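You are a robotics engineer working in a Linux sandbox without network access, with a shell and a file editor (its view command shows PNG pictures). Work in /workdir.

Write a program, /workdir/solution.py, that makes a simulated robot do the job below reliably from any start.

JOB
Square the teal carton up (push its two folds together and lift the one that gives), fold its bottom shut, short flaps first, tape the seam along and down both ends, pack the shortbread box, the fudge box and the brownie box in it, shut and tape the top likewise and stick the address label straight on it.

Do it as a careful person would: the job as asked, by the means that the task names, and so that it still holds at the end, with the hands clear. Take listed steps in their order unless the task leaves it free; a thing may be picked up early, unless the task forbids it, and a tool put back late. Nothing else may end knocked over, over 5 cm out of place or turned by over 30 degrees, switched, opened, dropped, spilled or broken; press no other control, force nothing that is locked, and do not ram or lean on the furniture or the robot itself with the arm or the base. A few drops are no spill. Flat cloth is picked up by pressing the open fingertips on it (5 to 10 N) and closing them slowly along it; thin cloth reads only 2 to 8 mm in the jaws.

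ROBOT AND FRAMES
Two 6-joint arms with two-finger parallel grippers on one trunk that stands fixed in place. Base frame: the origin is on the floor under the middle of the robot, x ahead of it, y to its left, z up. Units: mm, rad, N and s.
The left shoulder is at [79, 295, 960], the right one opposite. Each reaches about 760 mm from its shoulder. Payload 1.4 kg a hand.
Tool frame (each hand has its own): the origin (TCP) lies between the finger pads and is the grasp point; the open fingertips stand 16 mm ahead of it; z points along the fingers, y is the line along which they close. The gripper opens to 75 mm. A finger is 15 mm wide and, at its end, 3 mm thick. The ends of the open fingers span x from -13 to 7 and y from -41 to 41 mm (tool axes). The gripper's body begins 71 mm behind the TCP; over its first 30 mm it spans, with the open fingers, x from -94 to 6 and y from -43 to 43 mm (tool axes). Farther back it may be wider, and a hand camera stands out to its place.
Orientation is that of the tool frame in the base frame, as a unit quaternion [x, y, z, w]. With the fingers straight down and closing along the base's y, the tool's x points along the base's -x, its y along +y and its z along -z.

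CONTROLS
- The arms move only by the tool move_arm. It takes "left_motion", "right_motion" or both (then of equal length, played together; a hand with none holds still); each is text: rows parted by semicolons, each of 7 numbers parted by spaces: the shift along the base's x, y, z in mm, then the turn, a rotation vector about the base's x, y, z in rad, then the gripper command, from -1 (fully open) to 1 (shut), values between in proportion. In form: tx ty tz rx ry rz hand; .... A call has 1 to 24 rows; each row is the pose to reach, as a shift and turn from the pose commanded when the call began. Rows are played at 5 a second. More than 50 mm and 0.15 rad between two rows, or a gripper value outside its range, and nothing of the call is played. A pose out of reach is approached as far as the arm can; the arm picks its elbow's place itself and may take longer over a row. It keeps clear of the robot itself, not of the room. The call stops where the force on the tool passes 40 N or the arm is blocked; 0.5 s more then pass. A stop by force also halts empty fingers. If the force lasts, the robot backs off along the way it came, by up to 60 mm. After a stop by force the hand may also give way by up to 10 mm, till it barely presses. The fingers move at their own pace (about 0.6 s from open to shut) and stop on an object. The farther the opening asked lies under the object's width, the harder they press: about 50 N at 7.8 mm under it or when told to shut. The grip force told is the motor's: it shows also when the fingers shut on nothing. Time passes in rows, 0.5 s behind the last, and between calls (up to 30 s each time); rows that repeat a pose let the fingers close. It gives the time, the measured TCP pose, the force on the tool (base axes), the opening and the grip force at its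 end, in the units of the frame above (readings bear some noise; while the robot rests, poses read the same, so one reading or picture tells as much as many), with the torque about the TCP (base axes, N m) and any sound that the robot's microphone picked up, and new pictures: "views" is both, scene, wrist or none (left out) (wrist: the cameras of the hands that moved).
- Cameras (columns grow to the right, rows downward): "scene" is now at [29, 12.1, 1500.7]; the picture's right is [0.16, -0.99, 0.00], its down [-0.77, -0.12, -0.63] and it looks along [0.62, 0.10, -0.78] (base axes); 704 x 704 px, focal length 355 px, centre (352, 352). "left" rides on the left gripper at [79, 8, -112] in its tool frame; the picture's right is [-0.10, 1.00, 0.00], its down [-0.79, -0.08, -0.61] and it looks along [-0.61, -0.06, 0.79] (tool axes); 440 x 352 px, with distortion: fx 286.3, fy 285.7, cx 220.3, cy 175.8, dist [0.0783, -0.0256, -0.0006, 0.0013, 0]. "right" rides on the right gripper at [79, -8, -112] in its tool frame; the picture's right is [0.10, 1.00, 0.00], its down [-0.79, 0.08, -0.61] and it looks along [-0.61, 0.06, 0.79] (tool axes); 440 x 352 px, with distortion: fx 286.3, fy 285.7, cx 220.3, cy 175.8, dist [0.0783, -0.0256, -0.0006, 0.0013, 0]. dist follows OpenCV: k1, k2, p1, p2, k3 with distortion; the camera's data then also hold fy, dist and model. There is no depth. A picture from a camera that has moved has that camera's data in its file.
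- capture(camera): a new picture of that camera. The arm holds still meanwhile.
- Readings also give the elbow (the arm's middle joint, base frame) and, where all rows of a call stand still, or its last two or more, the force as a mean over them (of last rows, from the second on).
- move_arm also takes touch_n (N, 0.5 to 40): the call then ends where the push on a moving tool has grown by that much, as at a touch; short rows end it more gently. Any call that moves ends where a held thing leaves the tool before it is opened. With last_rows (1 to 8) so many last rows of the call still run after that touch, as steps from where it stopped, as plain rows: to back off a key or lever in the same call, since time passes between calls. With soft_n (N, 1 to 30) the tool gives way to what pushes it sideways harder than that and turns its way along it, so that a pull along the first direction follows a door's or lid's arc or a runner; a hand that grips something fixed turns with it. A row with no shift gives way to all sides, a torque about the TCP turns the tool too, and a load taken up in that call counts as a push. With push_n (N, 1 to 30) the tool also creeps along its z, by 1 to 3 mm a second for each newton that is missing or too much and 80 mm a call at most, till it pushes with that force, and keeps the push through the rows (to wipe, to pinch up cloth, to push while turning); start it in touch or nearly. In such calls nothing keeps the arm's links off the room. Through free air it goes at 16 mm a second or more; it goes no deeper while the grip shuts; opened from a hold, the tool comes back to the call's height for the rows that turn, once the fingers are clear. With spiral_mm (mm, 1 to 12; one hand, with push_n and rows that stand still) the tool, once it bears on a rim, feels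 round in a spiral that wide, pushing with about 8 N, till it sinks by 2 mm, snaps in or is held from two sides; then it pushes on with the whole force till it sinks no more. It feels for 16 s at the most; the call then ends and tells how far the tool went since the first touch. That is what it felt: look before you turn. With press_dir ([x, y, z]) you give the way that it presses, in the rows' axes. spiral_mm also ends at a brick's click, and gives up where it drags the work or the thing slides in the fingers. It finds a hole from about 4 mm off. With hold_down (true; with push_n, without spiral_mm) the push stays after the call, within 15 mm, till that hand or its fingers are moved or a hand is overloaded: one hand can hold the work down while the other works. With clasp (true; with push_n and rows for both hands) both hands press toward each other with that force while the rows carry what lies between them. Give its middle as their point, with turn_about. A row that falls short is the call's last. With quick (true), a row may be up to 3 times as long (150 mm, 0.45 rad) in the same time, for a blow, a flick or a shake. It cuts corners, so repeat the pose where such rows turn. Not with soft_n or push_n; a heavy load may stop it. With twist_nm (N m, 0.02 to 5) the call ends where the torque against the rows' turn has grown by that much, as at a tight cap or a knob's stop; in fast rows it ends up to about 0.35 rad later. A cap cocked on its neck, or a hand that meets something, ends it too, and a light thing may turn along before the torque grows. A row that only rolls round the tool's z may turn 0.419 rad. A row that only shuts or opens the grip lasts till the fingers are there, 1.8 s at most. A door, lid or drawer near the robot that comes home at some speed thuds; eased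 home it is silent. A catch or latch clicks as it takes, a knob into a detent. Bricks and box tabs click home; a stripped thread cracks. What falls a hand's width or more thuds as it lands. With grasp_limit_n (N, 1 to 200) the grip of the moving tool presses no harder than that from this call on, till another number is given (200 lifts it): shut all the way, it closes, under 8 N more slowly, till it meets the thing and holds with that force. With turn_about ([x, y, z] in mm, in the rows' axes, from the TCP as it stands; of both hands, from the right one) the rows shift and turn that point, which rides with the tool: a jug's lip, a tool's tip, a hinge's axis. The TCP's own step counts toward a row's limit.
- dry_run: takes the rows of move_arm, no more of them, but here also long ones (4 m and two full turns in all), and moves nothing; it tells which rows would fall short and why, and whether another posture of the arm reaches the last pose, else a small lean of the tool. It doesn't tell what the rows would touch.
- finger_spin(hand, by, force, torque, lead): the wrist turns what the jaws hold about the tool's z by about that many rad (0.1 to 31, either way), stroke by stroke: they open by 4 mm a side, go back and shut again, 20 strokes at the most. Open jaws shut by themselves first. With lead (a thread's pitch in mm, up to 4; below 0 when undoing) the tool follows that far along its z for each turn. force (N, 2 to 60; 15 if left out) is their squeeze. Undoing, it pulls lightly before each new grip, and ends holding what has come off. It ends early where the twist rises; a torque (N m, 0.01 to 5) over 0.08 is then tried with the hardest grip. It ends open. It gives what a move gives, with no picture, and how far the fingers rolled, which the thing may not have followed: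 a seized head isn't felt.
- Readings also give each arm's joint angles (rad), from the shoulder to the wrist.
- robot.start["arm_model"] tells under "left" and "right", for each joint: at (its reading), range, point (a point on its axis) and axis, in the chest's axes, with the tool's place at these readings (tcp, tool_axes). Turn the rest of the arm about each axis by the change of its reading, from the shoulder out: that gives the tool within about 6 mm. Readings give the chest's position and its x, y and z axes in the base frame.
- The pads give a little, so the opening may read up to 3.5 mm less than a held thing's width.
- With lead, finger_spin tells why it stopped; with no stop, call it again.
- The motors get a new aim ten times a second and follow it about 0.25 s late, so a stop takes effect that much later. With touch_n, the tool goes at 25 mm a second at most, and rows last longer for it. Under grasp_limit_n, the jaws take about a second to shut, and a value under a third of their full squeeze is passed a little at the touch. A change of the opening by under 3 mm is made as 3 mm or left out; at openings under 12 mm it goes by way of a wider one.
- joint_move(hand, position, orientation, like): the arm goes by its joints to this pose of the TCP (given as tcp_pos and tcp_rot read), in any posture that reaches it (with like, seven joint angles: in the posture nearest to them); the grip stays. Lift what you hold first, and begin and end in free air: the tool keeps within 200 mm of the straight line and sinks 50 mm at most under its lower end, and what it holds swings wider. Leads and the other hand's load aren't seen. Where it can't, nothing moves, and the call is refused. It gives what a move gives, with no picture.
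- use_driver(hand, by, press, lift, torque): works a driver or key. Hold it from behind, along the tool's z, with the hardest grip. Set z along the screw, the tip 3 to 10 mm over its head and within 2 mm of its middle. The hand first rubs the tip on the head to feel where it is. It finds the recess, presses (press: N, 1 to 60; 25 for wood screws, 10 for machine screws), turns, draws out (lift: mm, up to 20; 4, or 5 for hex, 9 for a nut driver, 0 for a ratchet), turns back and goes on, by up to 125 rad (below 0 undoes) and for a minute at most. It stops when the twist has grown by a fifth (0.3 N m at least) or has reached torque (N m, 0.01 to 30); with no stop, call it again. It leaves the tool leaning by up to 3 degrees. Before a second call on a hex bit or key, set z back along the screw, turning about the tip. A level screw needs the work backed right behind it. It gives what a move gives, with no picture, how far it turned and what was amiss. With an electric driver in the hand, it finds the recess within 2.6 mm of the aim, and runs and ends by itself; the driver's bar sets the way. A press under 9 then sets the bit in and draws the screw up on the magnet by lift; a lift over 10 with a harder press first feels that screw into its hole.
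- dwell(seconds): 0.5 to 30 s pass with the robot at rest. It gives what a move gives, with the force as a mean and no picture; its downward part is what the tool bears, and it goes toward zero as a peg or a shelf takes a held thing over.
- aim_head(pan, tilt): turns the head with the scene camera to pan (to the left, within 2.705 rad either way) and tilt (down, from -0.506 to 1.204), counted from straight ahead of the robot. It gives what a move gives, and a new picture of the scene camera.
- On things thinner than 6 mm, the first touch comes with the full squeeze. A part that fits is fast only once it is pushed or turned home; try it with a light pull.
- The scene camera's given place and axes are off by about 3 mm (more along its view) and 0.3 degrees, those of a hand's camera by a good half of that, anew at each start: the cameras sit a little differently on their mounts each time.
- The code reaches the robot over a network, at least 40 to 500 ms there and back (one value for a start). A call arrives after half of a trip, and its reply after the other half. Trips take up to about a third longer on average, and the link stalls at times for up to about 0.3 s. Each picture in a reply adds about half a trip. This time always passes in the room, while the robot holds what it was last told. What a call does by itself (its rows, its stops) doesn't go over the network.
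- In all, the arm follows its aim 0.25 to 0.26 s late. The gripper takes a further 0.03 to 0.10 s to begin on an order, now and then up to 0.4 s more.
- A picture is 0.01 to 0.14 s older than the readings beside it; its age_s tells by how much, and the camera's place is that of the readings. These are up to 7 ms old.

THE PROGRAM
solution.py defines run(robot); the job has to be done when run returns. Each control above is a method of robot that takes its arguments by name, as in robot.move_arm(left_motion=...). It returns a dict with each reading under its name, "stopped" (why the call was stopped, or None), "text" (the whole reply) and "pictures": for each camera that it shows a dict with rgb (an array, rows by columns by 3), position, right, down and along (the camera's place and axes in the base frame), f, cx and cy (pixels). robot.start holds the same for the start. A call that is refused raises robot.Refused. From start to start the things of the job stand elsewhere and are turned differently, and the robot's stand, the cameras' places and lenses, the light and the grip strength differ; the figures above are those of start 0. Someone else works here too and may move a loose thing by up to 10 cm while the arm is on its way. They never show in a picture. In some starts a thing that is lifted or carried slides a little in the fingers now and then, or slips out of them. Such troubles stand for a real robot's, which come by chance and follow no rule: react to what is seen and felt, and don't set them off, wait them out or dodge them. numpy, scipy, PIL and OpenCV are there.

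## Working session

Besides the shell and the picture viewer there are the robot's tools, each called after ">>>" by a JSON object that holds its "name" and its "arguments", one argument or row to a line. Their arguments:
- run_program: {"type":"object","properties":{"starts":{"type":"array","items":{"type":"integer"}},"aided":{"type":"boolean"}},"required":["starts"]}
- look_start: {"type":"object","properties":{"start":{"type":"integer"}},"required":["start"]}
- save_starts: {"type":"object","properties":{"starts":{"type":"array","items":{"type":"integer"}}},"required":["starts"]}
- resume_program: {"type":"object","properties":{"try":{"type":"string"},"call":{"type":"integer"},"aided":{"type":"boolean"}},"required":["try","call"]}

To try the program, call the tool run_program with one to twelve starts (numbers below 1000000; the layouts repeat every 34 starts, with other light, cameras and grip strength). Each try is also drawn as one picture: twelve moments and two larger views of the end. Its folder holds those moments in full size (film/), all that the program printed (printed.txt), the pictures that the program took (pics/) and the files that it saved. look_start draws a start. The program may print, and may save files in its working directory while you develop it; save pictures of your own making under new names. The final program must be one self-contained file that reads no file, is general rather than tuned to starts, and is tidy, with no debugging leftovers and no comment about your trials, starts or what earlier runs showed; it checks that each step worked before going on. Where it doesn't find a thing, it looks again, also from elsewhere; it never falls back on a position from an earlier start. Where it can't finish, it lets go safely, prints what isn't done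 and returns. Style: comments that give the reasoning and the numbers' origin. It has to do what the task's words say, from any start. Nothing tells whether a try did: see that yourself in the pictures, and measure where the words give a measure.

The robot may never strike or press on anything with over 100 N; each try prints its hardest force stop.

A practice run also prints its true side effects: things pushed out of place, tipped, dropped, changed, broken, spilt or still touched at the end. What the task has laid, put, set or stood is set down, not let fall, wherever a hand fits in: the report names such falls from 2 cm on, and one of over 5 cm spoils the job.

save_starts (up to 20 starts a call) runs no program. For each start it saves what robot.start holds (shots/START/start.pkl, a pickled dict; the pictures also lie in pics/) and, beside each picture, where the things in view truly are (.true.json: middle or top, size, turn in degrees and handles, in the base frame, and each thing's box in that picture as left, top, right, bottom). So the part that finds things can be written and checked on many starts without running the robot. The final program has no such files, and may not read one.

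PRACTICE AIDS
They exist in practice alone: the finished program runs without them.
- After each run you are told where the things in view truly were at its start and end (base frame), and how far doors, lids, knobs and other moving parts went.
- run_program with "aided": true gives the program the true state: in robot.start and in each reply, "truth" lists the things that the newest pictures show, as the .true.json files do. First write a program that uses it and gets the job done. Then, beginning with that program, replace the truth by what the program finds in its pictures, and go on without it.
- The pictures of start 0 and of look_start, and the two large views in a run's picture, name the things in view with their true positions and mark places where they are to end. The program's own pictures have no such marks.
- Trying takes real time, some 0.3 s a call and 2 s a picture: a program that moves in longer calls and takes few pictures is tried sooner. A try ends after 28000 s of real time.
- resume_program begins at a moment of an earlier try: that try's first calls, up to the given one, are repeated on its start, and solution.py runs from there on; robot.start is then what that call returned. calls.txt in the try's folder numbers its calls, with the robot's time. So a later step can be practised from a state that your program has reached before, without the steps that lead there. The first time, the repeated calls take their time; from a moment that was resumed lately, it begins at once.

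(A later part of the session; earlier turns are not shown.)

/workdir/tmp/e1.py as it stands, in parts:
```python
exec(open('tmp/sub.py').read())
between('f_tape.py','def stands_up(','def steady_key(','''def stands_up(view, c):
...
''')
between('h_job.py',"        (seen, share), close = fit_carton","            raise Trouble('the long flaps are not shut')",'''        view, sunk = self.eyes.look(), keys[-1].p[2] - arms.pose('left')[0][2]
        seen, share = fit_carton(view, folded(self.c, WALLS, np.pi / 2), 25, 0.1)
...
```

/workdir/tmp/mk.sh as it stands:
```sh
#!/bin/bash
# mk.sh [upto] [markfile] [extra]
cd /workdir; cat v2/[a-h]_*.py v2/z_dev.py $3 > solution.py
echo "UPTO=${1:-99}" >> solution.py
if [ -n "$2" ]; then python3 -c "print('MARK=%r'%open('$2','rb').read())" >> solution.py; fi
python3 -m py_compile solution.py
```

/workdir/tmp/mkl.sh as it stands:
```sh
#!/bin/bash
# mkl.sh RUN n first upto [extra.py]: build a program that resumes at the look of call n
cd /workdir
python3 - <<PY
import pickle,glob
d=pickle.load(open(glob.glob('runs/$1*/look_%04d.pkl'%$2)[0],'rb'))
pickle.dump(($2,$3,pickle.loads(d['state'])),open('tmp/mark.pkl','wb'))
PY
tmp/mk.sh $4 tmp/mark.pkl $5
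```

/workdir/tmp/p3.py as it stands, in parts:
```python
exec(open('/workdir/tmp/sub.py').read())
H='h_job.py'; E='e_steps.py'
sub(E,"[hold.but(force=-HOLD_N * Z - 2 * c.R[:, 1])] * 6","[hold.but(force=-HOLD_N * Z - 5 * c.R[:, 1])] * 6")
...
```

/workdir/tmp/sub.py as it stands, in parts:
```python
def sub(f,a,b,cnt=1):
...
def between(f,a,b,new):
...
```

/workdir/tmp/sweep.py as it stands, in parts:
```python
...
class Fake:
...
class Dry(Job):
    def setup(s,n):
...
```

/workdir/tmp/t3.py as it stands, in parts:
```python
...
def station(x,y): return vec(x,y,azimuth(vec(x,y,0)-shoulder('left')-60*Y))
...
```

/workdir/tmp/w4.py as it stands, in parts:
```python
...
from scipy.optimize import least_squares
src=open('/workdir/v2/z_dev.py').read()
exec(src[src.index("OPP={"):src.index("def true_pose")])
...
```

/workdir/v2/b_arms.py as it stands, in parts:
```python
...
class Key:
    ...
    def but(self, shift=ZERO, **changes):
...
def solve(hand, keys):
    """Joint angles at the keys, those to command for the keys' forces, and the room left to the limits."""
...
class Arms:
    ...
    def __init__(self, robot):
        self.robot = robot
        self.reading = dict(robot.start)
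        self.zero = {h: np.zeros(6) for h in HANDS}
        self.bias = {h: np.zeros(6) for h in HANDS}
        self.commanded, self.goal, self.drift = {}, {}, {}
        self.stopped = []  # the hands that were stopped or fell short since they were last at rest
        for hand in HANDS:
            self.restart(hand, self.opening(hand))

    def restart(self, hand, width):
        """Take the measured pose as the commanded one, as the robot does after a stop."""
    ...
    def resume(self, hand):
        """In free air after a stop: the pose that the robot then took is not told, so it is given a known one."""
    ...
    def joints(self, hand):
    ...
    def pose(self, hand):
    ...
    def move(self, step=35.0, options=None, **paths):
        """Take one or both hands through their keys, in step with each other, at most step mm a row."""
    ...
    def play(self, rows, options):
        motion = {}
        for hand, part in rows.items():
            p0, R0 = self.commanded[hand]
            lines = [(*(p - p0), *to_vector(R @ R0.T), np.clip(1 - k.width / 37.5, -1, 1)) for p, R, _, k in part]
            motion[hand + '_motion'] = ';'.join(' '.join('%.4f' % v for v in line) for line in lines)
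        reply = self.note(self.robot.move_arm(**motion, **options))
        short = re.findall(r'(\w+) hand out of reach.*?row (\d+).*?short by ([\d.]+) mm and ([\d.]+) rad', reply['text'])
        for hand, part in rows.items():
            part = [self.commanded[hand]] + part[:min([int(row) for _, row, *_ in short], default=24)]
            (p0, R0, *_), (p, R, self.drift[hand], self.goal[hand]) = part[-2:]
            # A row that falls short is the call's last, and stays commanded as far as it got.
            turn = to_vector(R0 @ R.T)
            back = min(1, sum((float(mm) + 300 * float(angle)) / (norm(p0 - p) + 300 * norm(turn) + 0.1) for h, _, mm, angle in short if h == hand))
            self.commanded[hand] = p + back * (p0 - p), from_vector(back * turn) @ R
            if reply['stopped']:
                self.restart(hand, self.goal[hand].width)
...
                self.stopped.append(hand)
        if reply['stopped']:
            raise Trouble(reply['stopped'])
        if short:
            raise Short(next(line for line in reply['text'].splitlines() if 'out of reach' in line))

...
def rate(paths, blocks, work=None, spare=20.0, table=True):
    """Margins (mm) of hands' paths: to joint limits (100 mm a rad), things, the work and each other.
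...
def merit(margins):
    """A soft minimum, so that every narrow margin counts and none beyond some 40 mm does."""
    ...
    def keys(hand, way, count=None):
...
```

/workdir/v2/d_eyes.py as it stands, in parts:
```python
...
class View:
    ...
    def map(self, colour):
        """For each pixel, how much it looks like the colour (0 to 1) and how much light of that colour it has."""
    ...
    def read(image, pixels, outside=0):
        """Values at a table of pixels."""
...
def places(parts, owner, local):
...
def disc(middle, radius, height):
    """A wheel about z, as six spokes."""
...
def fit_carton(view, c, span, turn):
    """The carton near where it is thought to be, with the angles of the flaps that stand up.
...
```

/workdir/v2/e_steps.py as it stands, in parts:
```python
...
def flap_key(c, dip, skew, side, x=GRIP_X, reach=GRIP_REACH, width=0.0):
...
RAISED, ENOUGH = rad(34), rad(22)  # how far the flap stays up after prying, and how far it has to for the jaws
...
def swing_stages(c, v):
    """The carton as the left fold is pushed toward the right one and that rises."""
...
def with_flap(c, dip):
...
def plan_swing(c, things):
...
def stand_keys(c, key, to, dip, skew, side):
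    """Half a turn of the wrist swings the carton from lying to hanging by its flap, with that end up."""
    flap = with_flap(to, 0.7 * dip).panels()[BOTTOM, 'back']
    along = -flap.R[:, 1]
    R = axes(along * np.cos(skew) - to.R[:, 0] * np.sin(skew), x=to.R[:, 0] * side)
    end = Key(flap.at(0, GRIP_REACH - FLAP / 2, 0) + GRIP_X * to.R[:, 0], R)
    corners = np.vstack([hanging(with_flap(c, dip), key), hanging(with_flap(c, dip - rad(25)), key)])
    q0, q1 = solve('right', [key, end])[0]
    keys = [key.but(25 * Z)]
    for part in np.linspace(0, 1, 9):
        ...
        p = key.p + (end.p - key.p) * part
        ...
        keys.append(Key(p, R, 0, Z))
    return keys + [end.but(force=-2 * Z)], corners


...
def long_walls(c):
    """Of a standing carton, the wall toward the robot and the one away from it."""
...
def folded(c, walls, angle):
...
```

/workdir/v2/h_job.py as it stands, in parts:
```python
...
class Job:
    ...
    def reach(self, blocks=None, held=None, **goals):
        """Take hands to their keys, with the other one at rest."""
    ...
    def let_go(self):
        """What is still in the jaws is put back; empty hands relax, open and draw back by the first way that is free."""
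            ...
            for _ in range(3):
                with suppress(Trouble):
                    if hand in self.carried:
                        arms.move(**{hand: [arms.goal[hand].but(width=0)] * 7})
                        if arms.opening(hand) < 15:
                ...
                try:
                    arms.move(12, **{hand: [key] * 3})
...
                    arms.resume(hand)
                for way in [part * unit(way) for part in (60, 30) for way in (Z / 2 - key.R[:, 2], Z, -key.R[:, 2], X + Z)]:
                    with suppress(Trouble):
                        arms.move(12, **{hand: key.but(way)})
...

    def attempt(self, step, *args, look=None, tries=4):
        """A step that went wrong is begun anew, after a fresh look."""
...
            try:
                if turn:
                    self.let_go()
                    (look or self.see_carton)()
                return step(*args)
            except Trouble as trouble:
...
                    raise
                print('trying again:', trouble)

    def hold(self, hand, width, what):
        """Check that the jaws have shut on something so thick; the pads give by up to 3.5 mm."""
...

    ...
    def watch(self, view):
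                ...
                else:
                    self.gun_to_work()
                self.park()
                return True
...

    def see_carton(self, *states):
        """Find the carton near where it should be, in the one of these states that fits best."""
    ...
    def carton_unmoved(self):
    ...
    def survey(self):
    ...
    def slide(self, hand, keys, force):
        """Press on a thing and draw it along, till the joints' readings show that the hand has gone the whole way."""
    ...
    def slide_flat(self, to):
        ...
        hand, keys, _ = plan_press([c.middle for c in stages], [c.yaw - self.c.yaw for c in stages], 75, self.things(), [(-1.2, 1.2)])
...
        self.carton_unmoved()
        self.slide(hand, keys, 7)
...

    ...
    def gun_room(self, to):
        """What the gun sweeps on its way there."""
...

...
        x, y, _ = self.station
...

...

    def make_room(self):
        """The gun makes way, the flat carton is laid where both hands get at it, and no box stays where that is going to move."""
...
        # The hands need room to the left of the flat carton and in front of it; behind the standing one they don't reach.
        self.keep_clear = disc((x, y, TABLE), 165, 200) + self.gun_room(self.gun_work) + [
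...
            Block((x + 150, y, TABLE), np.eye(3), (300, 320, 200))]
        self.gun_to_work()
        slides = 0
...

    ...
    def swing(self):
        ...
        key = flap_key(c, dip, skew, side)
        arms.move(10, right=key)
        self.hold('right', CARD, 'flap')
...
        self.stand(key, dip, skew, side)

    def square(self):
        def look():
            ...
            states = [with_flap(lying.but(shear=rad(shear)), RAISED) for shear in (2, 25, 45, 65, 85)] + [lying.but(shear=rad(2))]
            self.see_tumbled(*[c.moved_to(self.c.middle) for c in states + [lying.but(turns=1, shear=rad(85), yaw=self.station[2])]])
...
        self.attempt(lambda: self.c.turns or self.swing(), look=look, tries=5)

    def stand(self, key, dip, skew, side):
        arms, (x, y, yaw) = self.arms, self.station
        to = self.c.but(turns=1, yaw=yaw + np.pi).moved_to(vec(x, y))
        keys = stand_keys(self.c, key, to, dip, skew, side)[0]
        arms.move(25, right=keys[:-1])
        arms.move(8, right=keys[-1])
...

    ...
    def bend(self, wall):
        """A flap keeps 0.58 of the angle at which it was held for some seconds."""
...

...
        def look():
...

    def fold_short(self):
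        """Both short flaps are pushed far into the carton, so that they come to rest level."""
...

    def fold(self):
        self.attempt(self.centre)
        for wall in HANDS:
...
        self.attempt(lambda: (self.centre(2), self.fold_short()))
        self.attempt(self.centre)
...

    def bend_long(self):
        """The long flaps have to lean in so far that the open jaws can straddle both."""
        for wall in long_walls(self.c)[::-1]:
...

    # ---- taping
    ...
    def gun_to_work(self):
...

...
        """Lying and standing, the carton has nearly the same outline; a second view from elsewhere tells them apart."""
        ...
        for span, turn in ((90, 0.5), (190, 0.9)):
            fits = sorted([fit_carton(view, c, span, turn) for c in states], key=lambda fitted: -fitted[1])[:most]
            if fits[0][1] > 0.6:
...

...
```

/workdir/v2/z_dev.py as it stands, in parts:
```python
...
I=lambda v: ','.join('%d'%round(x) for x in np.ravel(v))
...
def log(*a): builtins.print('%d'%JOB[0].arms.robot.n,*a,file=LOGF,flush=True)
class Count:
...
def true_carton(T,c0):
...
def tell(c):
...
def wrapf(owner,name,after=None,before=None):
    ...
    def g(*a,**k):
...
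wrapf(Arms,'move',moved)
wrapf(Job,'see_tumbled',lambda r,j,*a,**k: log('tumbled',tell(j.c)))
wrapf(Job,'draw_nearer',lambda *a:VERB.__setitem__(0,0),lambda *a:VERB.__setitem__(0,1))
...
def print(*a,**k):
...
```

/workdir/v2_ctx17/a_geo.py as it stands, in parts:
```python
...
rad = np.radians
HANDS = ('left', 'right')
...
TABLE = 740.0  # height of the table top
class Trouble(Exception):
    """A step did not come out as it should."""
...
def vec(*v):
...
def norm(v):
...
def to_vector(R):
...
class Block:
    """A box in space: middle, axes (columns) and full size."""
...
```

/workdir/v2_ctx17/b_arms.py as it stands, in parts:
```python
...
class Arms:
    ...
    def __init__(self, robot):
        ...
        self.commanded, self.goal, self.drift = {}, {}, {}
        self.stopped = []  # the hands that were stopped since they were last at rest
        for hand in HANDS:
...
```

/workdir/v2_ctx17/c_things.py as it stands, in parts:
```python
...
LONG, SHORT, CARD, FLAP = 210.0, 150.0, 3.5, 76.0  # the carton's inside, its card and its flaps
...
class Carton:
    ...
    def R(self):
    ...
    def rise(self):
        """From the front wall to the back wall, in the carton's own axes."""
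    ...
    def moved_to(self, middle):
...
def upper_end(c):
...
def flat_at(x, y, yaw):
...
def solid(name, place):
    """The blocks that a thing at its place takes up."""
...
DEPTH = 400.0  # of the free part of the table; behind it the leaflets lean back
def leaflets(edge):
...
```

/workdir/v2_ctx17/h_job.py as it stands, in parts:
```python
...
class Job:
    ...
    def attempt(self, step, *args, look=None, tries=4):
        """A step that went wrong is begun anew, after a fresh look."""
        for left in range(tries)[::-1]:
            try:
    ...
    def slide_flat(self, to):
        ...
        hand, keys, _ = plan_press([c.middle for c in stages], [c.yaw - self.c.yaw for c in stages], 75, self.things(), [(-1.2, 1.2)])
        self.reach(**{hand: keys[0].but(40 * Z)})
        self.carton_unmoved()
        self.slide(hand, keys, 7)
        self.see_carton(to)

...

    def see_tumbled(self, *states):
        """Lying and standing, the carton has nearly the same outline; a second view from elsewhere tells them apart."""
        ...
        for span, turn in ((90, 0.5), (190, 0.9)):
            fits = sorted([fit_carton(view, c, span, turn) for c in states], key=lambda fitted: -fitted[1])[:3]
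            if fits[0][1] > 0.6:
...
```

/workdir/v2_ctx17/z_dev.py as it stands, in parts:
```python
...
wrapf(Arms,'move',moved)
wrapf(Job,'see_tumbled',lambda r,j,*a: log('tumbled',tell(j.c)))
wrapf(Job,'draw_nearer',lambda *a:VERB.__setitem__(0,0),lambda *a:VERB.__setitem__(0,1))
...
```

```bash
cd /workdir; export OMP_NUM_THREADS=1; python3 - <<'E'
exec(open('tmp/sub.py').read())
between('h_job.py','''        for left in range(tries)[::-1]:''','''    def hold(self''','''        for turn in range(tries):
            try:
                if turn:
                    self.let_go()
                    (look or self.see_carton)()
                return step(*args)
            except Trouble as trouble:
                if turn == tries - 1:
                    raise
                print('trying again:', trouble)

''')
between('h_job.py','''    def make_room(self):''','''        self.gun_to_work()
        slides = 0''','''    def flat_place(self):
        """Where both hands get at the flat carton: square to the table, or turned so that the left hand passes the label's feeder."""
        x, y, _ = self.station
        things = [leaflets(self.edge), *solid('label', self.places['label']), *solid('tape gun', self.gun_work)]
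        square, turned = [flat_at(min(x, 475, self.edge + DEPTH - corner), max(self.gun_work[1] + 290, y - 75, -235), rad(yaw))
                          for yaw, corner in ((-90, 142), (-71, 188))]

        def ease(flat):
            return min(8, merit(plan_swing(with_flap(flat, RAISED), things)[2]))
        return max(square, turned, key=ease)

    def make_room(self):
        """The gun makes way, the flat carton is laid where both hands get at it, and no box stays where that is going to move."""
        (x, y, _), flat = self.station, self.flat_place()
        # The hands need room to the left of the flat carton and in front of it; behind the standing one they don't reach.
        self.keep_clear = disc((x, y, TABLE), 165, 200) + self.gun_room(self.gun_work) + [
            Block(flat.middle, flat.R, (425, 270, 200)), Block(flat.middle - 150 * flat.R[:, 1], flat.R, (220, 130, 200)),
            Block((x + 150, y, TABLE), np.eye(3), (300, 320, 200))]
''')
sub('h_job.py','''        self.reach(**{hand: keys[0].but(40 * Z)})
        self.carton_unmoved()
        self.slide(hand, keys, 7)
        self.see_carton(to)''','''        self.reach(**{hand: keys[0].but(40 * Z + self.c.rise[2] * Z)})
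        self.carton_unmoved()
        self.slide(hand, keys, 7)
        self.see_carton(to.but(flaps=self.c.flaps))''')
sub('h_job.py','''            self.see_tumbled(*[c.moved_to(self.c.middle) for c in states + [lying.but(turns=1, shear=rad(85), yaw=self.station[2])]])
''','''            self.see_tumbled(*[c.moved_to(self.c.middle) for c in states + [lying.but(turns=1, shear=rad(85), yaw=self.station[2])]])
            if self.c.shear < rad(20):
                self.make_room()
''')
sub('h_job.py','''        arms.move(10, right=key)
        self.hold('right', CARD, 'flap')
        self.stand(key''','''        arms.move(10, right=key)
        self.hold('right', CARD, 'flap')
        if fit_carton(self.eyes.look(), with_flap(c, dip), 40, 0.3)[1] < 0.3:
            arms.move(10, right=entry[-1].but(10 * Z))
            raise Trouble('the carton did not open')
        self.stand(key''')
sub('b_arms.py','''                self.restart(hand, self.goal[hand].width)
                self.stopped.append(hand)
''','''                self.restart(hand, self.goal[hand].width)
            if reply['stopped'] or short:
                self.stopped.append(hand)
''')
sub('b_arms.py',"# the hands that were stopped since they were last at rest","# the hands that were stopped or fell short since they were last at rest")
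sub('h_job.py','''                with suppress(Trouble):
                    arms.move(12, **{hand: [key] * 3})
                for way''','''                try:
                    arms.move(12, **{hand: [key] * 3})
                except Trouble:  # where the robot aims now is in doubt
                    arms.restart(hand, key.width)
                    arms.resume(hand)
                for way''')
sub('h_job.py','''    def bend_long(self):
        """The long flaps have to lean in so far that the open jaws can straddle both."""
        for wall in long_walls(self.c)[::-1]:
            if self.c.flaps[upper_end(self.c), wall] < rad(36):
                self.attempt(self.bend, wall)''','''    def bend_long(self):
        """The long flaps have to lean in so far that the open jaws can straddle both."""
        for wall in long_walls(self.c)[::-1]:
            self.bend_to(wall, rad(36))''')
sub('h_job.py','''        for wall in HANDS:
            self.attempt(self.bend, wall)
''','''        for wall in HANDS:
            self.bend_to(wall, rad(20))
''')
sub('h_job.py','''    def fold_short(self):''','''    def bend_to(self, wall, enough):
        def look():
            """Seen edge on, a flap's angle hardly shows; a hand's camera looks from the side."""
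            self.see_tumbled(*[folded(self.c, [wall], rad(angle)) for angle in (-30, -5, 20, 45)], most=4)
        self.attempt(lambda: self.c.flaps[upper_end(self.c), wall] < enough and self.bend(wall), look=look)

    def fold_short(self):''')
sub('h_job.py','def see_tumbled(self, *states):','def see_tumbled(self, *states, most=3):')
sub('h_job.py','key=lambda fitted: -fitted[1])[:3]','key=lambda fitted: -fitted[1])[:most]')
sub('z_dev.py',"wrapf(Job,'see_tumbled',lambda r,j,*a:","wrapf(Job,'see_tumbled',lambda r,j,*a,**k:")
E
cat > tmp/x6.py <<'E'

def moved6(r,arms,*a,**k):
    if VERB6[0]:
        JOB[0].eyes.look(); c=true_carton(TRUTH,JOB[0].c); h=[h for h in HANDS if h in k][0]; p,R=arms.pose(h); g=arms.goal[h]
        rp=vec(arms.reading[h+'_tcp_pos']); rR=Rotation.from_quat(arms.reading[h+'_tcp_rot']).as_matrix(); cp,cR=arms.commanded[h]
        log('     ',h[0],I(g.p),'miss',I(p-g.p),I(np.degrees(to_vector(R@g.R.T))),'behind %d %d'%(norm(rp-cp),np.degrees(norm(to_vector(rR@cR.T)))),'q',I(np.degrees(arms.joints(h))),'true',tell(c))
VERB6=[0]
wrapf(Arms,'move',moved6)
wrapf(Job,'bend',lambda *a:VERB6.__setitem__(0,0),lambda *a:VERB6.__setitem__(0,1))
wrapf(Job,'let_go',before=lambda *a:VERB6.__setitem__(0,0))
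def prelude(job):
    job.see_carton(); job.bend_long()
E
tmp/mkl.sh 106_start77 223 3 0 tmp/x6.py
```

```text
(no output)
```

>>> {"name": "resume_program", "arguments": {
  "try": "106_start77",
  "call": 223,
  "aided": true
}}

```text
start 77: the program ran to its end; ended at 671 s after 24 calls; force stops 0; side effects: none; picture: runs/117_start77/film.png
truly, at the start (base frame, mm): teal carton middle [375.0, -105.0, 742.0], turned -90.0 degrees; shortbread box middle [317.0, 45.0, 759.0], turned 176.0 degrees; teal carton inside top [330.0, -105.0, 818.0], turned -90.0 degrees; fudge box middle [397.0, 161.0, 756.0], turned -13.0 degrees; brownie box middle [560.0, -70.0, 758.0], turned -90.0 degrees; address label middle [493.0, 145.0, 815.0], turned -90.0 degrees; swirl lollipop middle [348.0, 418.0, 779.0], turned -90.0 degrees; teal carton left bottom flap middle [290.0, -75.0, 748.0], turned to 0.0 degrees (shut 90.0, open 0.0); teal carton front bottom flap middle [286.0, -105.0, 742.0], turned to 0.0 degrees (shut 90.0, open 0.0); gingerbread roof middle [455.0, 424.0, 792.0], turned 0.0 degrees; swirl lollipop middle [348.0, 358.0, 779.0], turned -90.0 degrees; teal carton left wall middle [375.0, -75.0, 748.0], turned to 2.0 degrees (shut 90.0, open 0.0); peppermint stick middle [301.0, 358.0, 772.0], turned 0.0 degrees; gingerbread roof middle [455.0, 380.0, 792.0], turned 0.0 degrees; teal carton back bottom flap middle [286.0, -255.0, 751.0], turned to 0.0 degrees (shut 90.0, open 0.0); teal carton back wall middle [375.0, -255.0, 751.0], turned to 178.0 degrees (shut 90.0, open 0.0)
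truly, at the end (base frame, mm): swirl lollipop middle [348.0, 418.0, 779.0], turned -90.0 degrees; red tape gun middle [376.0, -487.0, 769.0], turned 43.0 degrees; peppermint stick middle [301.0, 358.0, 772.0], turned 0.0 degrees; swirl lollipop middle [348.0, 358.0, 779.0], turned -90.0 degrees; grooved board middle [430.0, 630.0, 748.0], turned -90.0 degrees; gingerbread roof middle [455.0, 424.0, 792.0], turned 0.0 degrees; gingerbread roof middle [455.0, 380.0, 792.0], turned 0.0 degrees; biscuit holder middle [410.0, 358.0, 755.0], turned -90.0 degrees
truly, parts that move: teal carton left bottom flap turns from 90 (shut) to 0 (open) degrees: 0 at the start, 0 to 138.3 on the way, 86.7 at the end; teal carton front bottom flap turns from 90 (shut) to 0 (open) degrees: 0 at the start, -1.1 to 76.1 on the way, 43 at the end; teal carton left wall turns from 90 (shut) to 0 (open) degrees: 2 at the start, 2 to 135 on the way, 89.5 at the end; teal carton back bottom flap turns from 90 (shut) to 0 (open) degrees: 0 at the start, -59.8 to 74.5 on the way, 42.9 at the end; teal carton back wall turns from 90 (shut) to 0 (open) degrees: 178 at the start, 45 to 178 on the way, 90.5 at the end; teal carton left top flap turns from 90 (shut) to 0 (open) degrees: 0 at the start, 0 to 0 on the way, -0 at the end; teal carton front top flap turns from 90 (shut) to 0 (open) degrees: 0 at the start, 0 to 2.5 on the way, 1.1 at the end; teal carton back top flap turns from 90 (shut) to 0 (open) degrees: 0 at the start, -1.7 to 1.5 on the way, 1.2 at the end
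```

```bash
cd /workdir; cut -c1-170 runs/117_start77/log.txt | grep -v '  fit'
```

```text
224   carton 30 0.90 464,-161 y-49 t1 s90 f-32,90,43,90 true 463,-154 y-49 t1 s90 f-33,90,43,90
224 BEND front
224    plan_bend ('left', '34,24,164,21,52,68')
227       l 290,-130,974 miss 3,0,1 0,0,0 behind 6 0 q -75,11,128,-34,33,23 true 464,-154 y-48 t1 s89 f-33,86,44,87
228   carton 12 0.86 464,-161 y-49 t1 s90 f-31,90,43,90 true 464,-154 y-48 t1 s89 f-33,86,44,87
230       l 331,-165,961 miss 1,1,2 0,0,0 behind 1 0 q -71,21,118,-35,29,25 true 464,-153 y-48 t1 s89 f-33,86,44,87
230   hold flap 2.9
232       l 344,-153,968 miss 0,1,0 0,1,0 behind 63 11 q -64,16,120,-30,17,5 true 464,-152 y-47 t1 s89 f-11,86,43,87
234       l 358,-141,968 miss 0,1,0 0,1,0 behind 63 10 q -56,14,123,-32,4,-13 true 464,-153 y-47 t1 s89 f10,86,43,87
236       l 372,-129,961 miss 0,2,-1 0,1,0 behind 73 12 q -49,16,126,-39,-8,-32 true 464,-153 y-48 t1 s89 f32,86,43,87
238       l 383,-120,948 miss 0,3,-3 0,2,0 behind 68 11 q -42,23,128,-51,-19,-52 true 463,-153 y-48 t1 s90 f53,87,43,87
240       l 389,-115,931 miss -1,2,-3 0,2,0 behind 59 10 q -39,34,129,-68,-25,-74 true 462,-153 y-48 t1 s90 f74,89,43,89
241   hold flap 2.9
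243       l 351,-77,966 miss -2,0,1 0,-1,-1 behind 6 0 q -43,8,139,-47,-17,-40 true 462,-153 y-48 t1 s90 f43,87,43,87
245       l 187,583,1025 miss 2,-3,-2 0,0,0 behind 8 1 q 65,-6,98,63,0,0 true 462,-153 y-49 t1 s90 f43,90,43,90
246   carton 30 0.77 463,-158 y-48 t1 s90 f42,90,45,90 true 463,-153 y-48 t1 s90 f42,90,45,90
246 PRINT
```

```bash
cd /workdir; cat > tmp/x7.py <<'E'

def prelude(job):
    job.see_carton(); job.bend_long()
E
tmp/mkl.sh 106_start77 237 3 0 tmp/x7.py
```

```text
(no output)
```

>>> {"name": "resume_program", "arguments": {
  "try": "106_start77",
  "call": 237,
  "aided": true
}}

```text
start 77: the program ran to its end; ended at 741 s after 28 calls; force stops 0; side effects: none; picture: runs/118_start77/film.png
truly, at the start (base frame, mm): teal carton middle [375.0, -105.0, 742.0], turned -90.0 degrees; shortbread box middle [317.0, 45.0, 759.0], turned 176.0 degrees; teal carton inside top [330.0, -105.0, 818.0], turned -90.0 degrees; fudge box middle [397.0, 161.0, 756.0], turned -13.0 degrees; brownie box middle [560.0, -70.0, 758.0], turned -90.0 degrees; address label middle [493.0, 145.0, 815.0], turned -90.0 degrees; swirl lollipop middle [348.0, 418.0, 779.0], turned -90.0 degrees; teal carton left bottom flap middle [290.0, -75.0, 748.0], turned to 0.0 degrees (shut 90.0, open 0.0); teal carton front bottom flap middle [286.0, -105.0, 742.0], turned to 0.0 degrees (shut 90.0, open 0.0); gingerbread roof middle [455.0, 424.0, 792.0], turned 0.0 degrees; swirl lollipop middle [348.0, 358.0, 779.0], turned -90.0 degrees; teal carton left wall middle [375.0, -75.0, 748.0], turned to 2.0 degrees (shut 90.0, open 0.0); peppermint stick middle [301.0, 358.0, 772.0], turned 0.0 degrees; gingerbread roof middle [455.0,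 380.0, 792.0], turned 0.0 degrees; teal carton back bottom flap middle [286.0, -255.0, 751.0], turned to 0.0 degrees (shut 90.0, open 0.0); teal carton back wall middle [375.0, -255.0, 751.0], turned to 178.0 degrees (shut 90.0, open 0.0)
truly, at the end (base frame, mm): teal carton middle [537.0, -102.0, 866.0], turned 124.0 degrees; shortbread box middle [259.0, 26.0, 759.0], turned -98.0 degrees; red tape gun middle [376.0, -487.0, 769.0], turned 43.0 degrees
truly, parts that move: teal carton left bottom flap turns from 90 (shut) to 0 (open) degrees: 0 at the start, 0 to 88.6 on the way, 86.8 at the end; teal carton front bottom flap turns from 90 (shut) to 0 (open) degrees: 0 at the start, 0 to 43.8 on the way, 42.7 at the end; teal carton left wall turns from 90 (shut) to 0 (open) degrees: 2 at the start, 2 to 89.9 on the way, 89.4 at the end; teal carton back bottom flap turns from 90 (shut) to 0 (open) degrees: 0 at the start, -33.1 to 74.9 on the way, 43.1 at the end; teal carton back wall turns from 90 (shut) to 0 (open) degrees: 178 at the start, 90.1 to 178 on the way, 90.6 at the end; teal carton right bottom flap turns from 90 (shut) to 0 (open) degrees: 85.6 at the start, 85.5 to 88.9 on the way, 86.8 at the end; teal carton right wall turns from 90 (shut) to 0 (open) degrees: 89.2 at the start, 89.2 to 89.9 on the way, 89.4 at the end; teal carton right top flap turns from 90 (shut) to 0 (open) degrees: 0.6 at the start, 0.6 to 0.6 on the way, 0.6 at the end
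trying again: the flap is not in the jaws
```

```bash
cd /workdir; cut -c1-130 runs/118_start77/log.txt | grep -v '  fit'; export OMP_NUM_THREADS=1; (timeout 500 python3 tmp/sweep.py to3 3 10 12 > tmp/o1 & timeout 500 python3 tmp/sweep.py to3 13 16 28 > tmp/o2; wait); cat tmp/o1 tmp/o2
```

```text
238   carton 30 0.69 471,-153 y-57 t1 s90 f-30,90,44,90 true 470,-147 y-57 t1 s90 f-30,90,44,90
238 BEND front
238    plan_bend ('left', '47,48,165,21,59,68')
240   carton 12 0.69 470,-153 y-55 t1 s90 f-27,90,45,90 true 469,-147 y-57 t1 s90 f21,86,43,86
241   hold flap 0.0
241 PRINT trying again: the flap is not in the jaws
241 LET_GO
246   carton 90 0.72 471,-153 y-58 t1 s90 f-27,90,44,90 true 470,-147 y-57 t1 s90 f-27,90,44,90
246   carton 90 0.74 471,-150 y-56 t1 s90 f9,90,46,90 true 470,-148 y-56 t1 s90 f9,90,46,90
246   carton 90 0.81 470,-152 y-57 t1 s90 f19,90,44,90 true 470,-147 y-57 t1 s90 f19,90,44,90
246   carton 90 0.75 471,-153 y-58 t1 s90 f44,90,44,90 true 469,-147 y-57 t1 s90 f44,90,44,90
249   carton 12 0.73 467,-156 y-58 t1 s90 f22,90,42,90 true 469,-147 y-57 t1 s90 f21,86,43,86
249   carton 12 0.62 467,-156 y-58 t1 s90 f44,90,42,90 true 469,-147 y-57 t1 s90 f21,86,43,86
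249   carton 12 0.73 467,-156 y-58 t1 s90 f22,90,42,90 true 469,-147 y-57 t1 s90 f21,86,43,86
249   carton 12 0.60 467,-156 y-58 t1 s90 f-27,90,42,90 true 469,-147 y-57 t1 s90 f21,86,43,86
252   carton 30 0.80 470,-151 y-57 t1 s90 f18,90,44,90 true 470,-147 y-57 t1 s90 f18,90,44,90
252 tumbled 470,-151 y-57 t1 s90 f18,90,44,90
252 BEND front
252    plan_bend ('left', '47,71,165,21,67,68')
254   carton 12 0.92 468,-148 y-56 t1 s90 f18,90,45,90 true 469,-147 y-57 t1 s90 f21,86,43,86
255   hold flap 2.9
261   hold flap 2.9
264   carton 30 0.82 473,-150 y-56 t1 s90 f44,90,44,90 true 474,-145 y-56 t1 s90 f44,90,44,90
264 PRINT
3 e196 y-205 452,-187 | swin-1 fR>256,-535:66 bR>376,65:34 pres39 sL>256,25:79 | pry8 | ok 206s/39s
10 e296 y-155 475,-135 | swin-3 bR>336,-447:54 pres39 sL>356,93:69 | FAIL a pose is out of the right arm's reach [('square', 2287), ('attempt', 62), ('<lambda>', 2287), ('swing', 2277), ('stand', 2296), ('move', 327)] 154s/32s
12 e346 y-205 491,-190 | swin-10 sL>406,41:3 pres39 rake20,1 bR>386,-539:38 | FAIL a pose is out of the right arm's reach [('square', 2287), ('attempt', 62), ('<lambda>', 2287), ('swing', 2277), ('stand', 2296), ('move', 327)] 180s/35s
13 e196 y-205 452,-187 | swin-1 fR>256,-550:79 bR>256,10:50 pres39 | pry8 | ok 169s/34s
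16 e246 y-155 475,-156 | swin-13 fL>306,129:70 bR>426,89:27 pres39 | FAIL a pose is out of the right arm's reach [('square', 2287), ('attempt', 62), ('<lambda>', 2287), ('swing', 2277), ('stand', 2293), ('move', 327)] 153s/36s
28 e246 y-105 475,-135 | swin-14 bR>286,-448:59 pres39 | | ok 139s/31s
```

```bash
cd /workdir; export OMP_NUM_THREADS=1; sed -n '/^RANGE/,/^def arm_balls/p' v2/a_geo.py | head -90; cat > tmp/w7.py <<'E'
import sys
A=sys.argv[1:]; sys.argv=sys.argv[:1]
exec(open('/workdir/tmp/sweep.py').read())
for n in map(int,A):
    job=Dry(Fake(n)); job.setup(n); job.survey(); f=job.flat_place()
    things=[leaflets(job.edge)]+solid('label',job.places['label'])+solid('tape gun',job.gun_work)
    s,side,m=plan_swing(with_flap(f,RAISED),things); dip,skew=s[3:5]
    c=swing_stages(f,s)[-1].but(shear=np.pi/2); key=flap_key(c,dip,skew,side); x,y,yaw=job.station
    print(n,side,I(np.degrees(s[:5])),'key',I(np.degrees(solve('right',[key])[0][0])),'station',I([x,y,np.degrees(yaw)]))
    for d in (0,-15,-30,-45,15):
        to=c.but(turns=1,yaw=yaw+np.pi+rad(d)).moved_to(vec(x,y)); keys=stand_keys(c,key,to,dip,skew,side)[0]; q,_,room=solve('right',keys)
        print('    ',d,I(np.degrees(q[-1])),I(100*room),I(rate({'right':keys},things)))
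E
timeout 500 python3 tmp/w7.py 10 16 3 0
```

```text
RANGE = vec([[-2.58, 3.01], [-1.535, 2.059], [0.035, 3.054], [-1.535, 1.535], [-1.535, 1.535], [-2.059, 2.059]])
UPPER, FORE = 264.0, np.hypot(245, 60)
TOOL = vec([[0, 0, 1], [0, 1, 0], [-1, 0, 0]])  # tool axes in the last link's
TIP = vec(44, 0, 182.3)  # fingertips from the wrist, in tool axes
AHEAD = 16.0  # fingertips ahead of the TCP


def shoulder(hand):
    return vec(60, 300 * SIDE[hand], 960)


def links(hand, q):
    """Origin and axes of the upper arm, forearm, pitch link and tool for joint angles q."""
    q = np.asarray(q)
    R = spin(2, q[..., 0])
    top = shoulder(hand) + 20 * R[..., 0]
    R1 = R @ spin(1, q[..., 1])
    elbow = top + UPPER * R1[..., 2]
    R2 = R1 @ spin(1, q[..., 2] - np.pi / 2)
    pitch = elbow + R2 @ vec(245, 0, 60)
    R3 = R2 @ spin(1, q[..., 3])
    wrist = pitch + 74 * R3[..., 0]
    T = R3 @ spin(2, q[..., 4]) @ spin(0, q[..., 5]) @ TOOL
    return (top, R1), (elbow, R2), (pitch, R3), (wrist + T @ TIP, T)


def forward(hand, q):
    return links(hand, q)[3]


def inverse(hand, p, R):
    """Joint angles for poses, and how far (rad) each pose keeps from the nearest limit."""
    w = p - R @ TIP - shoulder(hand)
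    yaw = np.arctan2(w[..., 1], w[..., 0])
    M = spin(2, -yaw) @ R
    wrist_yaw = np.arcsin(np.clip(M[..., 1, 2], -1, 1))
    pitch = np.arctan2(-M[..., 2, 2], M[..., 0, 2])
    out = np.hypot(w[..., 0], w[..., 1]) - 20 - 74 * np.cos(pitch)
    up = w[..., 2] + 74 * np.sin(pitch)
    d = np.maximum(np.hypot(out, up), 1)
    lift = np.arctan2(out, up) - np.arccos(np.clip((UPPER ** 2 + d * d - FORE ** 2) / (2 * UPPER * d), -1, 1))
    slope = np.arctan2(UPPER * np.cos(lift) - up, out - UPPER * np.sin(lift)) + np.arctan2(60, 245)
    M = spin(2, -wrist_yaw) @ spin(1, -pitch) @ M
    roll = np.arctan2(M[..., 2, 1], M[..., 1, 1])
    q = np.stack([yaw, lift, wrap(slope - lift) + np.pi / 2, wrap(pitch - slope), wrist_yaw, roll], -1)
    room = np.minimum(q - RANGE[:, 0], RANGE[:, 1] - q).min(-1)
    return q, np.minimum(room, (UPPER + FORE - 2 - d) / 60)


def jacobian(hand, q):
    """Fingertip motion (m, rad) for each radian of each joint."""
    (top, R1), (elbow, _), (pitch, R3), (tip, T) = links(hand, q)
    wrist = tip - T @ TIP
    axis = np.stack([Z + 0 * tip] + [R1[..., 1]] * 3 + [R3[..., 2], T[..., 2]], -2)
    through = np.stack([shoulder(hand) + 0 * tip, top, elbow, pitch, wrist, wrist], -2)
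    return np.concatenate([np.cross(axis, (tip[..., None, :] - through) / 1000), axis], -1)


def hand_shape():
    """Balls that cover the shut hand (tool axes, from the fingertips): x, y, z, radius, jaw."""
    balls = []
    # The finger is a wedge: upright on the camera's side, sloping on the other, thickening upward.
    for back, x0 in ((0, -8), (10, -15), (22, -25), (38, -40), (58, -62), (70, -92)):
        for x in np.linspace(x0, 6, 2 + int((6 - x0) / 25)):
            balls += [(x, s * (3 + back * 0.29), -back, 0, s) for s in (-1, 1)]
    balls += [(x, y, -86, 12, 0) for x in np.linspace(-87, -3, 6) for y in (-34, -12, 12, 34) if x in (-87, -3) or abs(y) > 30]
    balls += [(-44, 0, z, 32, 0) for z in (-120, -150, -182)]
    balls += [(x, 0, -132, 8, 0) for x in (0, 20, 40, 60)] + [(85, y, -134, 17, 0) for y in (-8, 8)]  # camera
    return vec(balls)


HAND_BALLS = hand_shape()
FORE_BALLS = vec([[245, 0, 60, 50], [185, 0, 60, 42], [125, 0, 55, 42], [65, 0, 40, 56], [0, 0, 10, 85]])
PITCH_BALLS = vec([[81, 0, 72, 33], [51, 0, 70, 32], [74, 0, 45, 32], [66, 0, 2, 33], [24, 0, 30, 33]])
RADII = np.r_[HAND_BALLS[:, 3], FORE_BALLS[:, 3], PITCH_BALLS[:, 3]]
# How far each ball lies from the fingertips: the first centimetres are meant to touch the work.
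BEHIND = np.r_[-HAND_BALLS[:, 2], np.full(10, 200.0)]


def arm_balls(hand, q, width):
10 -1 -62,67,28,50,-1 key 3,-8,137,11,9,78 station 475,-135,-47
     0 12,-10,129,30,18,-116 70,70,91,90,77,69,66,68,50,3,3 3,83,215,110
     -15 24,-12,132,25,4,-93 70,70,89,92,81,73,71,73,78,43,43 43,80,215,110
     -30 35,-8,129,26,-11,-72 70,70,89,91,79,71,67,69,75,81,80 67,83,215,112
     -45 43,1,119,33,-23,-51 70,70,90,86,72,63,58,59,65,75,95 58,83,215,115
     15 3,-1,120,40,29,-140 70,70,95,83,69,60,55,55,16,-38,-38 -38,83,215,112
16 -1 -61,85,28,50,-4 key -1,-13,141,13,9,74 station 475,-156,-49
     0 7,-10,129,33,22,-120 67,66,86,86,74,66,63,64,44,-4,-4 -4,78,215,111
     -15 19,-14,133,27,8,-96 67,66,84,90,78,71,69,71,76,37,37 37,78,215,110
     -30 30,-11,131,26,-7,-74 67,66,83,89,78,70,68,70,76,76,76 66,78,215,112
     -45 39,-3,123,30,-20,-54 67,66,84,86,73,64,60,62,68,78,89 60,78,215,114
     15 -1,0,118,44,31,-144 67,66,91,79,64,55,50,49,9,-46,-46 -46,78,215,113
3 -1 -67,79,28,50,20 key -21,0,133,30,41,49 station 452,-187,-52
     0 22,-22,145,19,-10,-104 81,79,79,74,68,65,67,72,62,25,25 25,59,208,110
     -15 34,-14,138,25,-26,-80 81,79,75,63,54,50,51,57,68,67,63 50,76,208,114
     -30 42,-2,126,38,-36,-55 81,79,69,52,39,32,30,35,47,65,84 30,87,208,116
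     -45 46,12,110,54,-39,-33 81,79,64,42,25,14,8,10,20,38,60 8,82,208,117
     15 7,-21,144,18,9,-127 81,79,80,80,78,76,76,70,29,-15,-15 -15,67,208,108
0 1 -90,52,28,50,-9 key 43,9,120,26,-33,-52 station 491,-130,-46
     0 -4,15,104,43,32,45 96,94,75,54,38,28,24,28,40,57,78 24,81,212,116
     -15 1,2,120,30,24,65 96,94,79,62,49,42,42,48,61,79,93 42,85,212,114
     -30 9,-7,129,23,12,86 96,94,83,69,59,54,55,62,74,56,56 54,85,212,111
     -45 21,-10,133,22,-3,108 96,94,86,74,65,61,62,68,56,18,18 18,82,212,109
     15 -5,29,84,60,35,25 96,94,72,48,27,11,1,1,11,27,48 1,78,212,117
```

```bash
cd /workdir; export OMP_NUM_THREADS=1; python3 - <<'E'
exec(open('tmp/sub.py').read())
sub('h_job.py','''        to = self.c.but(turns=1, yaw=yaw + np.pi).moved_to(vec(x, y))
        keys = stand_keys(self.c, key, to, dip, skew, side)[0]
''','''        for yaw in yaw - rad([0, 12, 24]):  # the wrist may not roll the whole way
            to = self.c.but(turns=1, yaw=yaw + np.pi).moved_to(vec(x, y))
            keys = stand_keys(self.c, key, to, dip, skew, side)
            if solve('right', keys)[2].min() > 0.15:
                break
''')
sub('e_steps.py',"    return keys + [end.but(force=-2 * Z)], corners","    return keys + [end.but(force=-2 * Z)]")
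E
(timeout 500 python3 tmp/sweep.py to4 10 12 > tmp/o1 & timeout 500 python3 tmp/sweep.py to4 16 28 > tmp/o2; wait); cat tmp/o1 tmp/o2; W=140 tmp/lg.sh 106_start80 99 140 'carton [0-9]\|  fit'; cat v2/g_pack.py
```

```text
10 e296 y-155 475,-135 | swin-3 bR>336,-447:54 pres39 sL>356,93:69 | | | ok 321s/45s
12 e346 y-205 491,-190 | swin-10 sL>406,41:3 pres39 rake20,1 bR>386,-539:38 | | | ok 346s/44s
16 e246 y-155 475,-156 | swin-13 fL>306,129:70 bR>426,89:27 pres39 | | | ok 334s/45s
28 e246 y-105 475,-135 | swin-14 bR>286,-448:59 pres39 | | | ok 295s/40s
99 ===== 1 make room 264.0
99 PIVOT_GUN
99    plan_pivot 46,62,78,125,30
101 again right tape gun 530,-588,11 true 541,-580,769,11
101    plan_pivot 47,62,77,125,29
103   hold tape gun 21.7
106 RELAY shortbread box
106    plan_relay (29, 'left', 1, [-3.13, 0.0, 0.0, 0.0], '404,43,759')
110 again left shortbread box 400,-30,87 true 413,-24,759,-91,0
112   hold shortbread box 49.0
113   hold shortbread box 49.0
115   hold shortbread box 49.0
117 again left shortbread box 407,46,160 true 419,49,759,-19,0
122 locate brownie box 689,-239,85 true 703,-229,758,-94,0
122 RELAY brownie box
122    plan_relay (-45, 'right', -1, [-18.0, -0.87, -0.38, -0.08], '384,183,758')
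122 PRINT trying again: a pose is out of the right arm's reach
122 LET_GO
128 locate brownie box 688,-240,85 true 703,-229,758,-94,0
128 RELAY brownie box
128    plan_relay (-45, 'right', -1, [-18.0, -0.87, -0.38, -0.08], '384,183,758')
128 PRINT trying again: a pose is out of the right arm's reach
128 LET_GO
134 locate brownie box 687,-240,85 true 703,-229,758,-94,0
134 RELAY brownie box
134    plan_relay (-41, 'right', -1, [-17.53, -0.87, -0.38, -0.08], '384,183,758')
135    ! stopped in row 23 (right hand): the force on the tool passed its limit at 52 N (the readings are from after the stop); the commande
135 PRINT trying again: stopped in row 23 (right hand): the force on the tool passed its limit at 52 N (the readings are from after the stop
135 LET_GO


# ----------------------------------------------------------------- packing

SLOTS = {'shortbread box': (28, 39, rad(14)), 'fudge box': (47, -24, 0), 'brownie box': (52, -24, 0)}
GRIP_DEPTH = 14.0  # fingertips under a box's top: any deeper and the wrist would come between the flaps


def box_key(box, way, along, pitch, width=0.0, depth=None):
    """The jaws across a box, so far from its middle; way says toward which end the camera points."""
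    ahead, up = way * box.R[:, 0], box.R[:, 2]
    R = axes(ahead * np.sin(pitch) - up * np.cos(pitch), x=ahead)
    return Key(box.middle + along * ahead + (box.size[2] / 2 - (depth or box.size[2] - 13)) * up, R, width)


def box_held(box, key):
    """Balls that cover a box in the hand."""
    points = [box.at(x, y, 0) for x in np.linspace(-1, 1, 4) * (box.size[0] / 2 - 12) for y in (-12, 12)]
    return np.column_stack([(points - key.p) @ key.R, np.full(8, box.size[2] / 2)])


def slot(c, name, end):
    """A box's place in the carton. All lie flat, since the short flaps are bent down to 38 mm over the floor.

    The fingers thicken by 16 degrees, so the first box is leant to get it near the far wall.
    """
    along, across, lean = SLOTS[name]
    length, size = c.R[:, 0], vec(BOXES[name])
    middle = c.middle + end * along * length + across * cross(Z, length)
    middle[2] = TABLE + 2 * CARD + size[2] / 2 + 25 * lean + 1
    return Block(middle, spin(2, c.yaw) @ spin(0, lean), size)


def pack_keys(c, name, end, out, pitch):
    """Down between the flaps, the fingertips so far out from the carton's middle toward the camera's side."""
    place, length, width = slot(c, name, end), c.R[:, 0], cross(Z, c.R[:, 0])
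    key = pack_grip(place, name, end, out, pitch, 0)
    lengthwise, across = [((c.middle - place.middle) @ a) * a for a in (length, width)]
    entry = from_vector(rad(16) * length) @ spin(2, c.yaw) @ place.R.T @ key.R  # the wrist can't point straight down so high
    return [key.but(178 * Z + 0.4 * lengthwise + 0.7 * across, R=entry), key.but(120 * Z + 0.1 * lengthwise + 0.6 * across),
            key.but(85 * Z + 0.5 * across), key.but(50 * Z), key]


def pack_grip(box, name, way, out, pitch, width=75.0):
    return box_key(box, way, out - SLOTS[name][0], pitch, width, GRIP_DEPTH)


def plan_pack(c, box, name, ends, things):
    def margins(way, v):
        grip = pack_grip(box, name, way[0], *v)
        return np.r_[rate({'right': [grip, grip.but(45 * Z)]}, things + c.blocks()),
                     rate({'right': pack_keys(c, name, way[1], *v)[::2]}, things), 40 - abs(v[0] - 40)]
    return best_of(margins, [((take, end), [40, 0.27], [36, 0.22], [50, 0.36]) for take in (1, -1) for end in ends], 25)


def pick_key(box, way, along, pitch, skew, lean):
    """A far box is taken askew; it turns into the jaws as they shut."""
    key = box_key(box, way, along, pitch, 75)
    return key.but(R=spin(2, skew) @ from_vector(lean * box.R[:, 0]) @ key.R)


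def plan_pick(hand, box, things):
    """The best grip on a box, as nearly square as reach allows."""
    def margins(way, v):
        grip = pick_key(box, way, *v)
        return np.r_[rate({hand: [grip, grip.but(35 * Z)]}, things, spare=60), 45 - 15 * abs(v[1]), 45 - 2 * abs(v[0] - 12 * v[1])]
    for skew, lean in ((0, 0), (0.2, 0), (0.38, 0.08)):
        choices = [(way, [12 * pitch, pitch, s, t], [-18, -0.87, -skew, -lean], [18, 0.7, skew, lean])
                   for way in (1, -1) for pitch in (-0.8, -0.3, 0.3, 0.7) for s in {-skew, skew} for t in {-lean, lean}]
        plan = best_of(margins, choices, 40, 2)
        if plan[2].min() > 15:
            break
    return plan


def rake_keys(box, turn, dip):
    """The fingertips reach just over a box's far edge; their slanting backs then wedge it along."""
    ahead = box.R[:, 1] * np.sign(box.R[0, 1])
    z = heading(azimuth(ahead) + turn, dip)
    R = axes(z, y=cross(Z, z))
    edge = box.middle + box.size[1] / 2 * ahead + box.size[2] / 2 * Z - 7 * R[:, 0]
    way = (-20, 45, 0), (8, 8, 0), (7, -8, 1), (-10, -12, 1.5), (-45, -12, 1.5), (-30, 5, 0), (-30, 45, 0)
    return [Key(edge + x * ahead + z * Z, R, max(0, 30 - 60 * abs(turn)), force * R[:, 0]) for x, z, force in way]


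def plan_rake(box, things):
    def margins(hand, v):
        return np.r_[rate({hand: rake_keys(box, *v)[:5:2]}, things, spare=25) + (0, 15, 0, 0), 30 * v[1], 30 - 30 * abs(v[0])]
    return best_of(margins, [(hand, [-0.3 * SIDE[hand], 0.6], [-0.6, 0.5], [0.6, 1.2]) for hand in HANDS], 60)


def plan_spot(box, name, hand, grip, things, corner, keep_clear):
    """Where to put a box down, if possible so that the right hand can take it from there for packing."""
    spots = [Block((x, y, box.middle[2]), spin(2, yaw), box.size) for x in np.arange(corner[0] + 40, 600, 20)
             for y in np.arange(corner[1], 330, 20) for yaw in rad(np.arange(0, 360, 20))]
    outline = vec([[spot.at(x, y, 0) for x in np.linspace(-0.5, 0.5, 4) * box.size[0] for y in (-26, 26)] for spot in spots])
    room = np.min([b.distance(outline).min(1) - 8 for b in things + keep_clear] + [outline[..., 0].min(1) - corner[0] + 10], 0)
    spots, room = [s for s, r in zip(spots, room) if r > 0], room[room > 0]
    puts = [box_key(spot, *grip, 75) for spot in spots]
    takes = [[pack_grip(spot, name, way, 40, 0.25) for spot in spots] for way in (1, -1)]

    def reach(hand, keys):
        return 100 * np.minimum(solve(hand, keys)[2], solve(hand, [k.but(45 * Z) for k in keys])[2])

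    def worth(put, take):
        return np.minimum(put, 25) + 5 * np.minimum(put - 8, 0) + np.clip(take, -60, 25)

    def closely(i):
        put = rate({hand: [puts[i], puts[i].but(45 * Z)]}, things, spare=60).min()
        take = max(rate({'right': [keys[i], keys[i].but(45 * Z)]}, things).min() for keys in takes)
        return worth(min(room[i], put), take)
    rough = worth(np.minimum(room, reach(hand, puts)), np.maximum(*[reach('right', keys) for keys in takes])) + 0.02 * np.minimum(room, 80)
    i = max(np.argsort(-rough)[:80], key=closely)
    return spots[i], closely(i)


def plan_relay(box, name, things, corner, keep_clear):
    """Hand, grip and new place for a box; None if neither hand gets hold of it."""
    plans = []
    for hand in HANDS:
        way, v, margin = plan_pick(hand, box, things)
        if margin.min() > 0:
            spot, worth = plan_spot(box, name, hand, (way, *v[:2]), things, corner, keep_clear)
            plans.append((worth + 2 * min(margin.min(), 20), hand, way, v, spot))
    return max(plans, key=lambda plan: plan[0], default=None)
```

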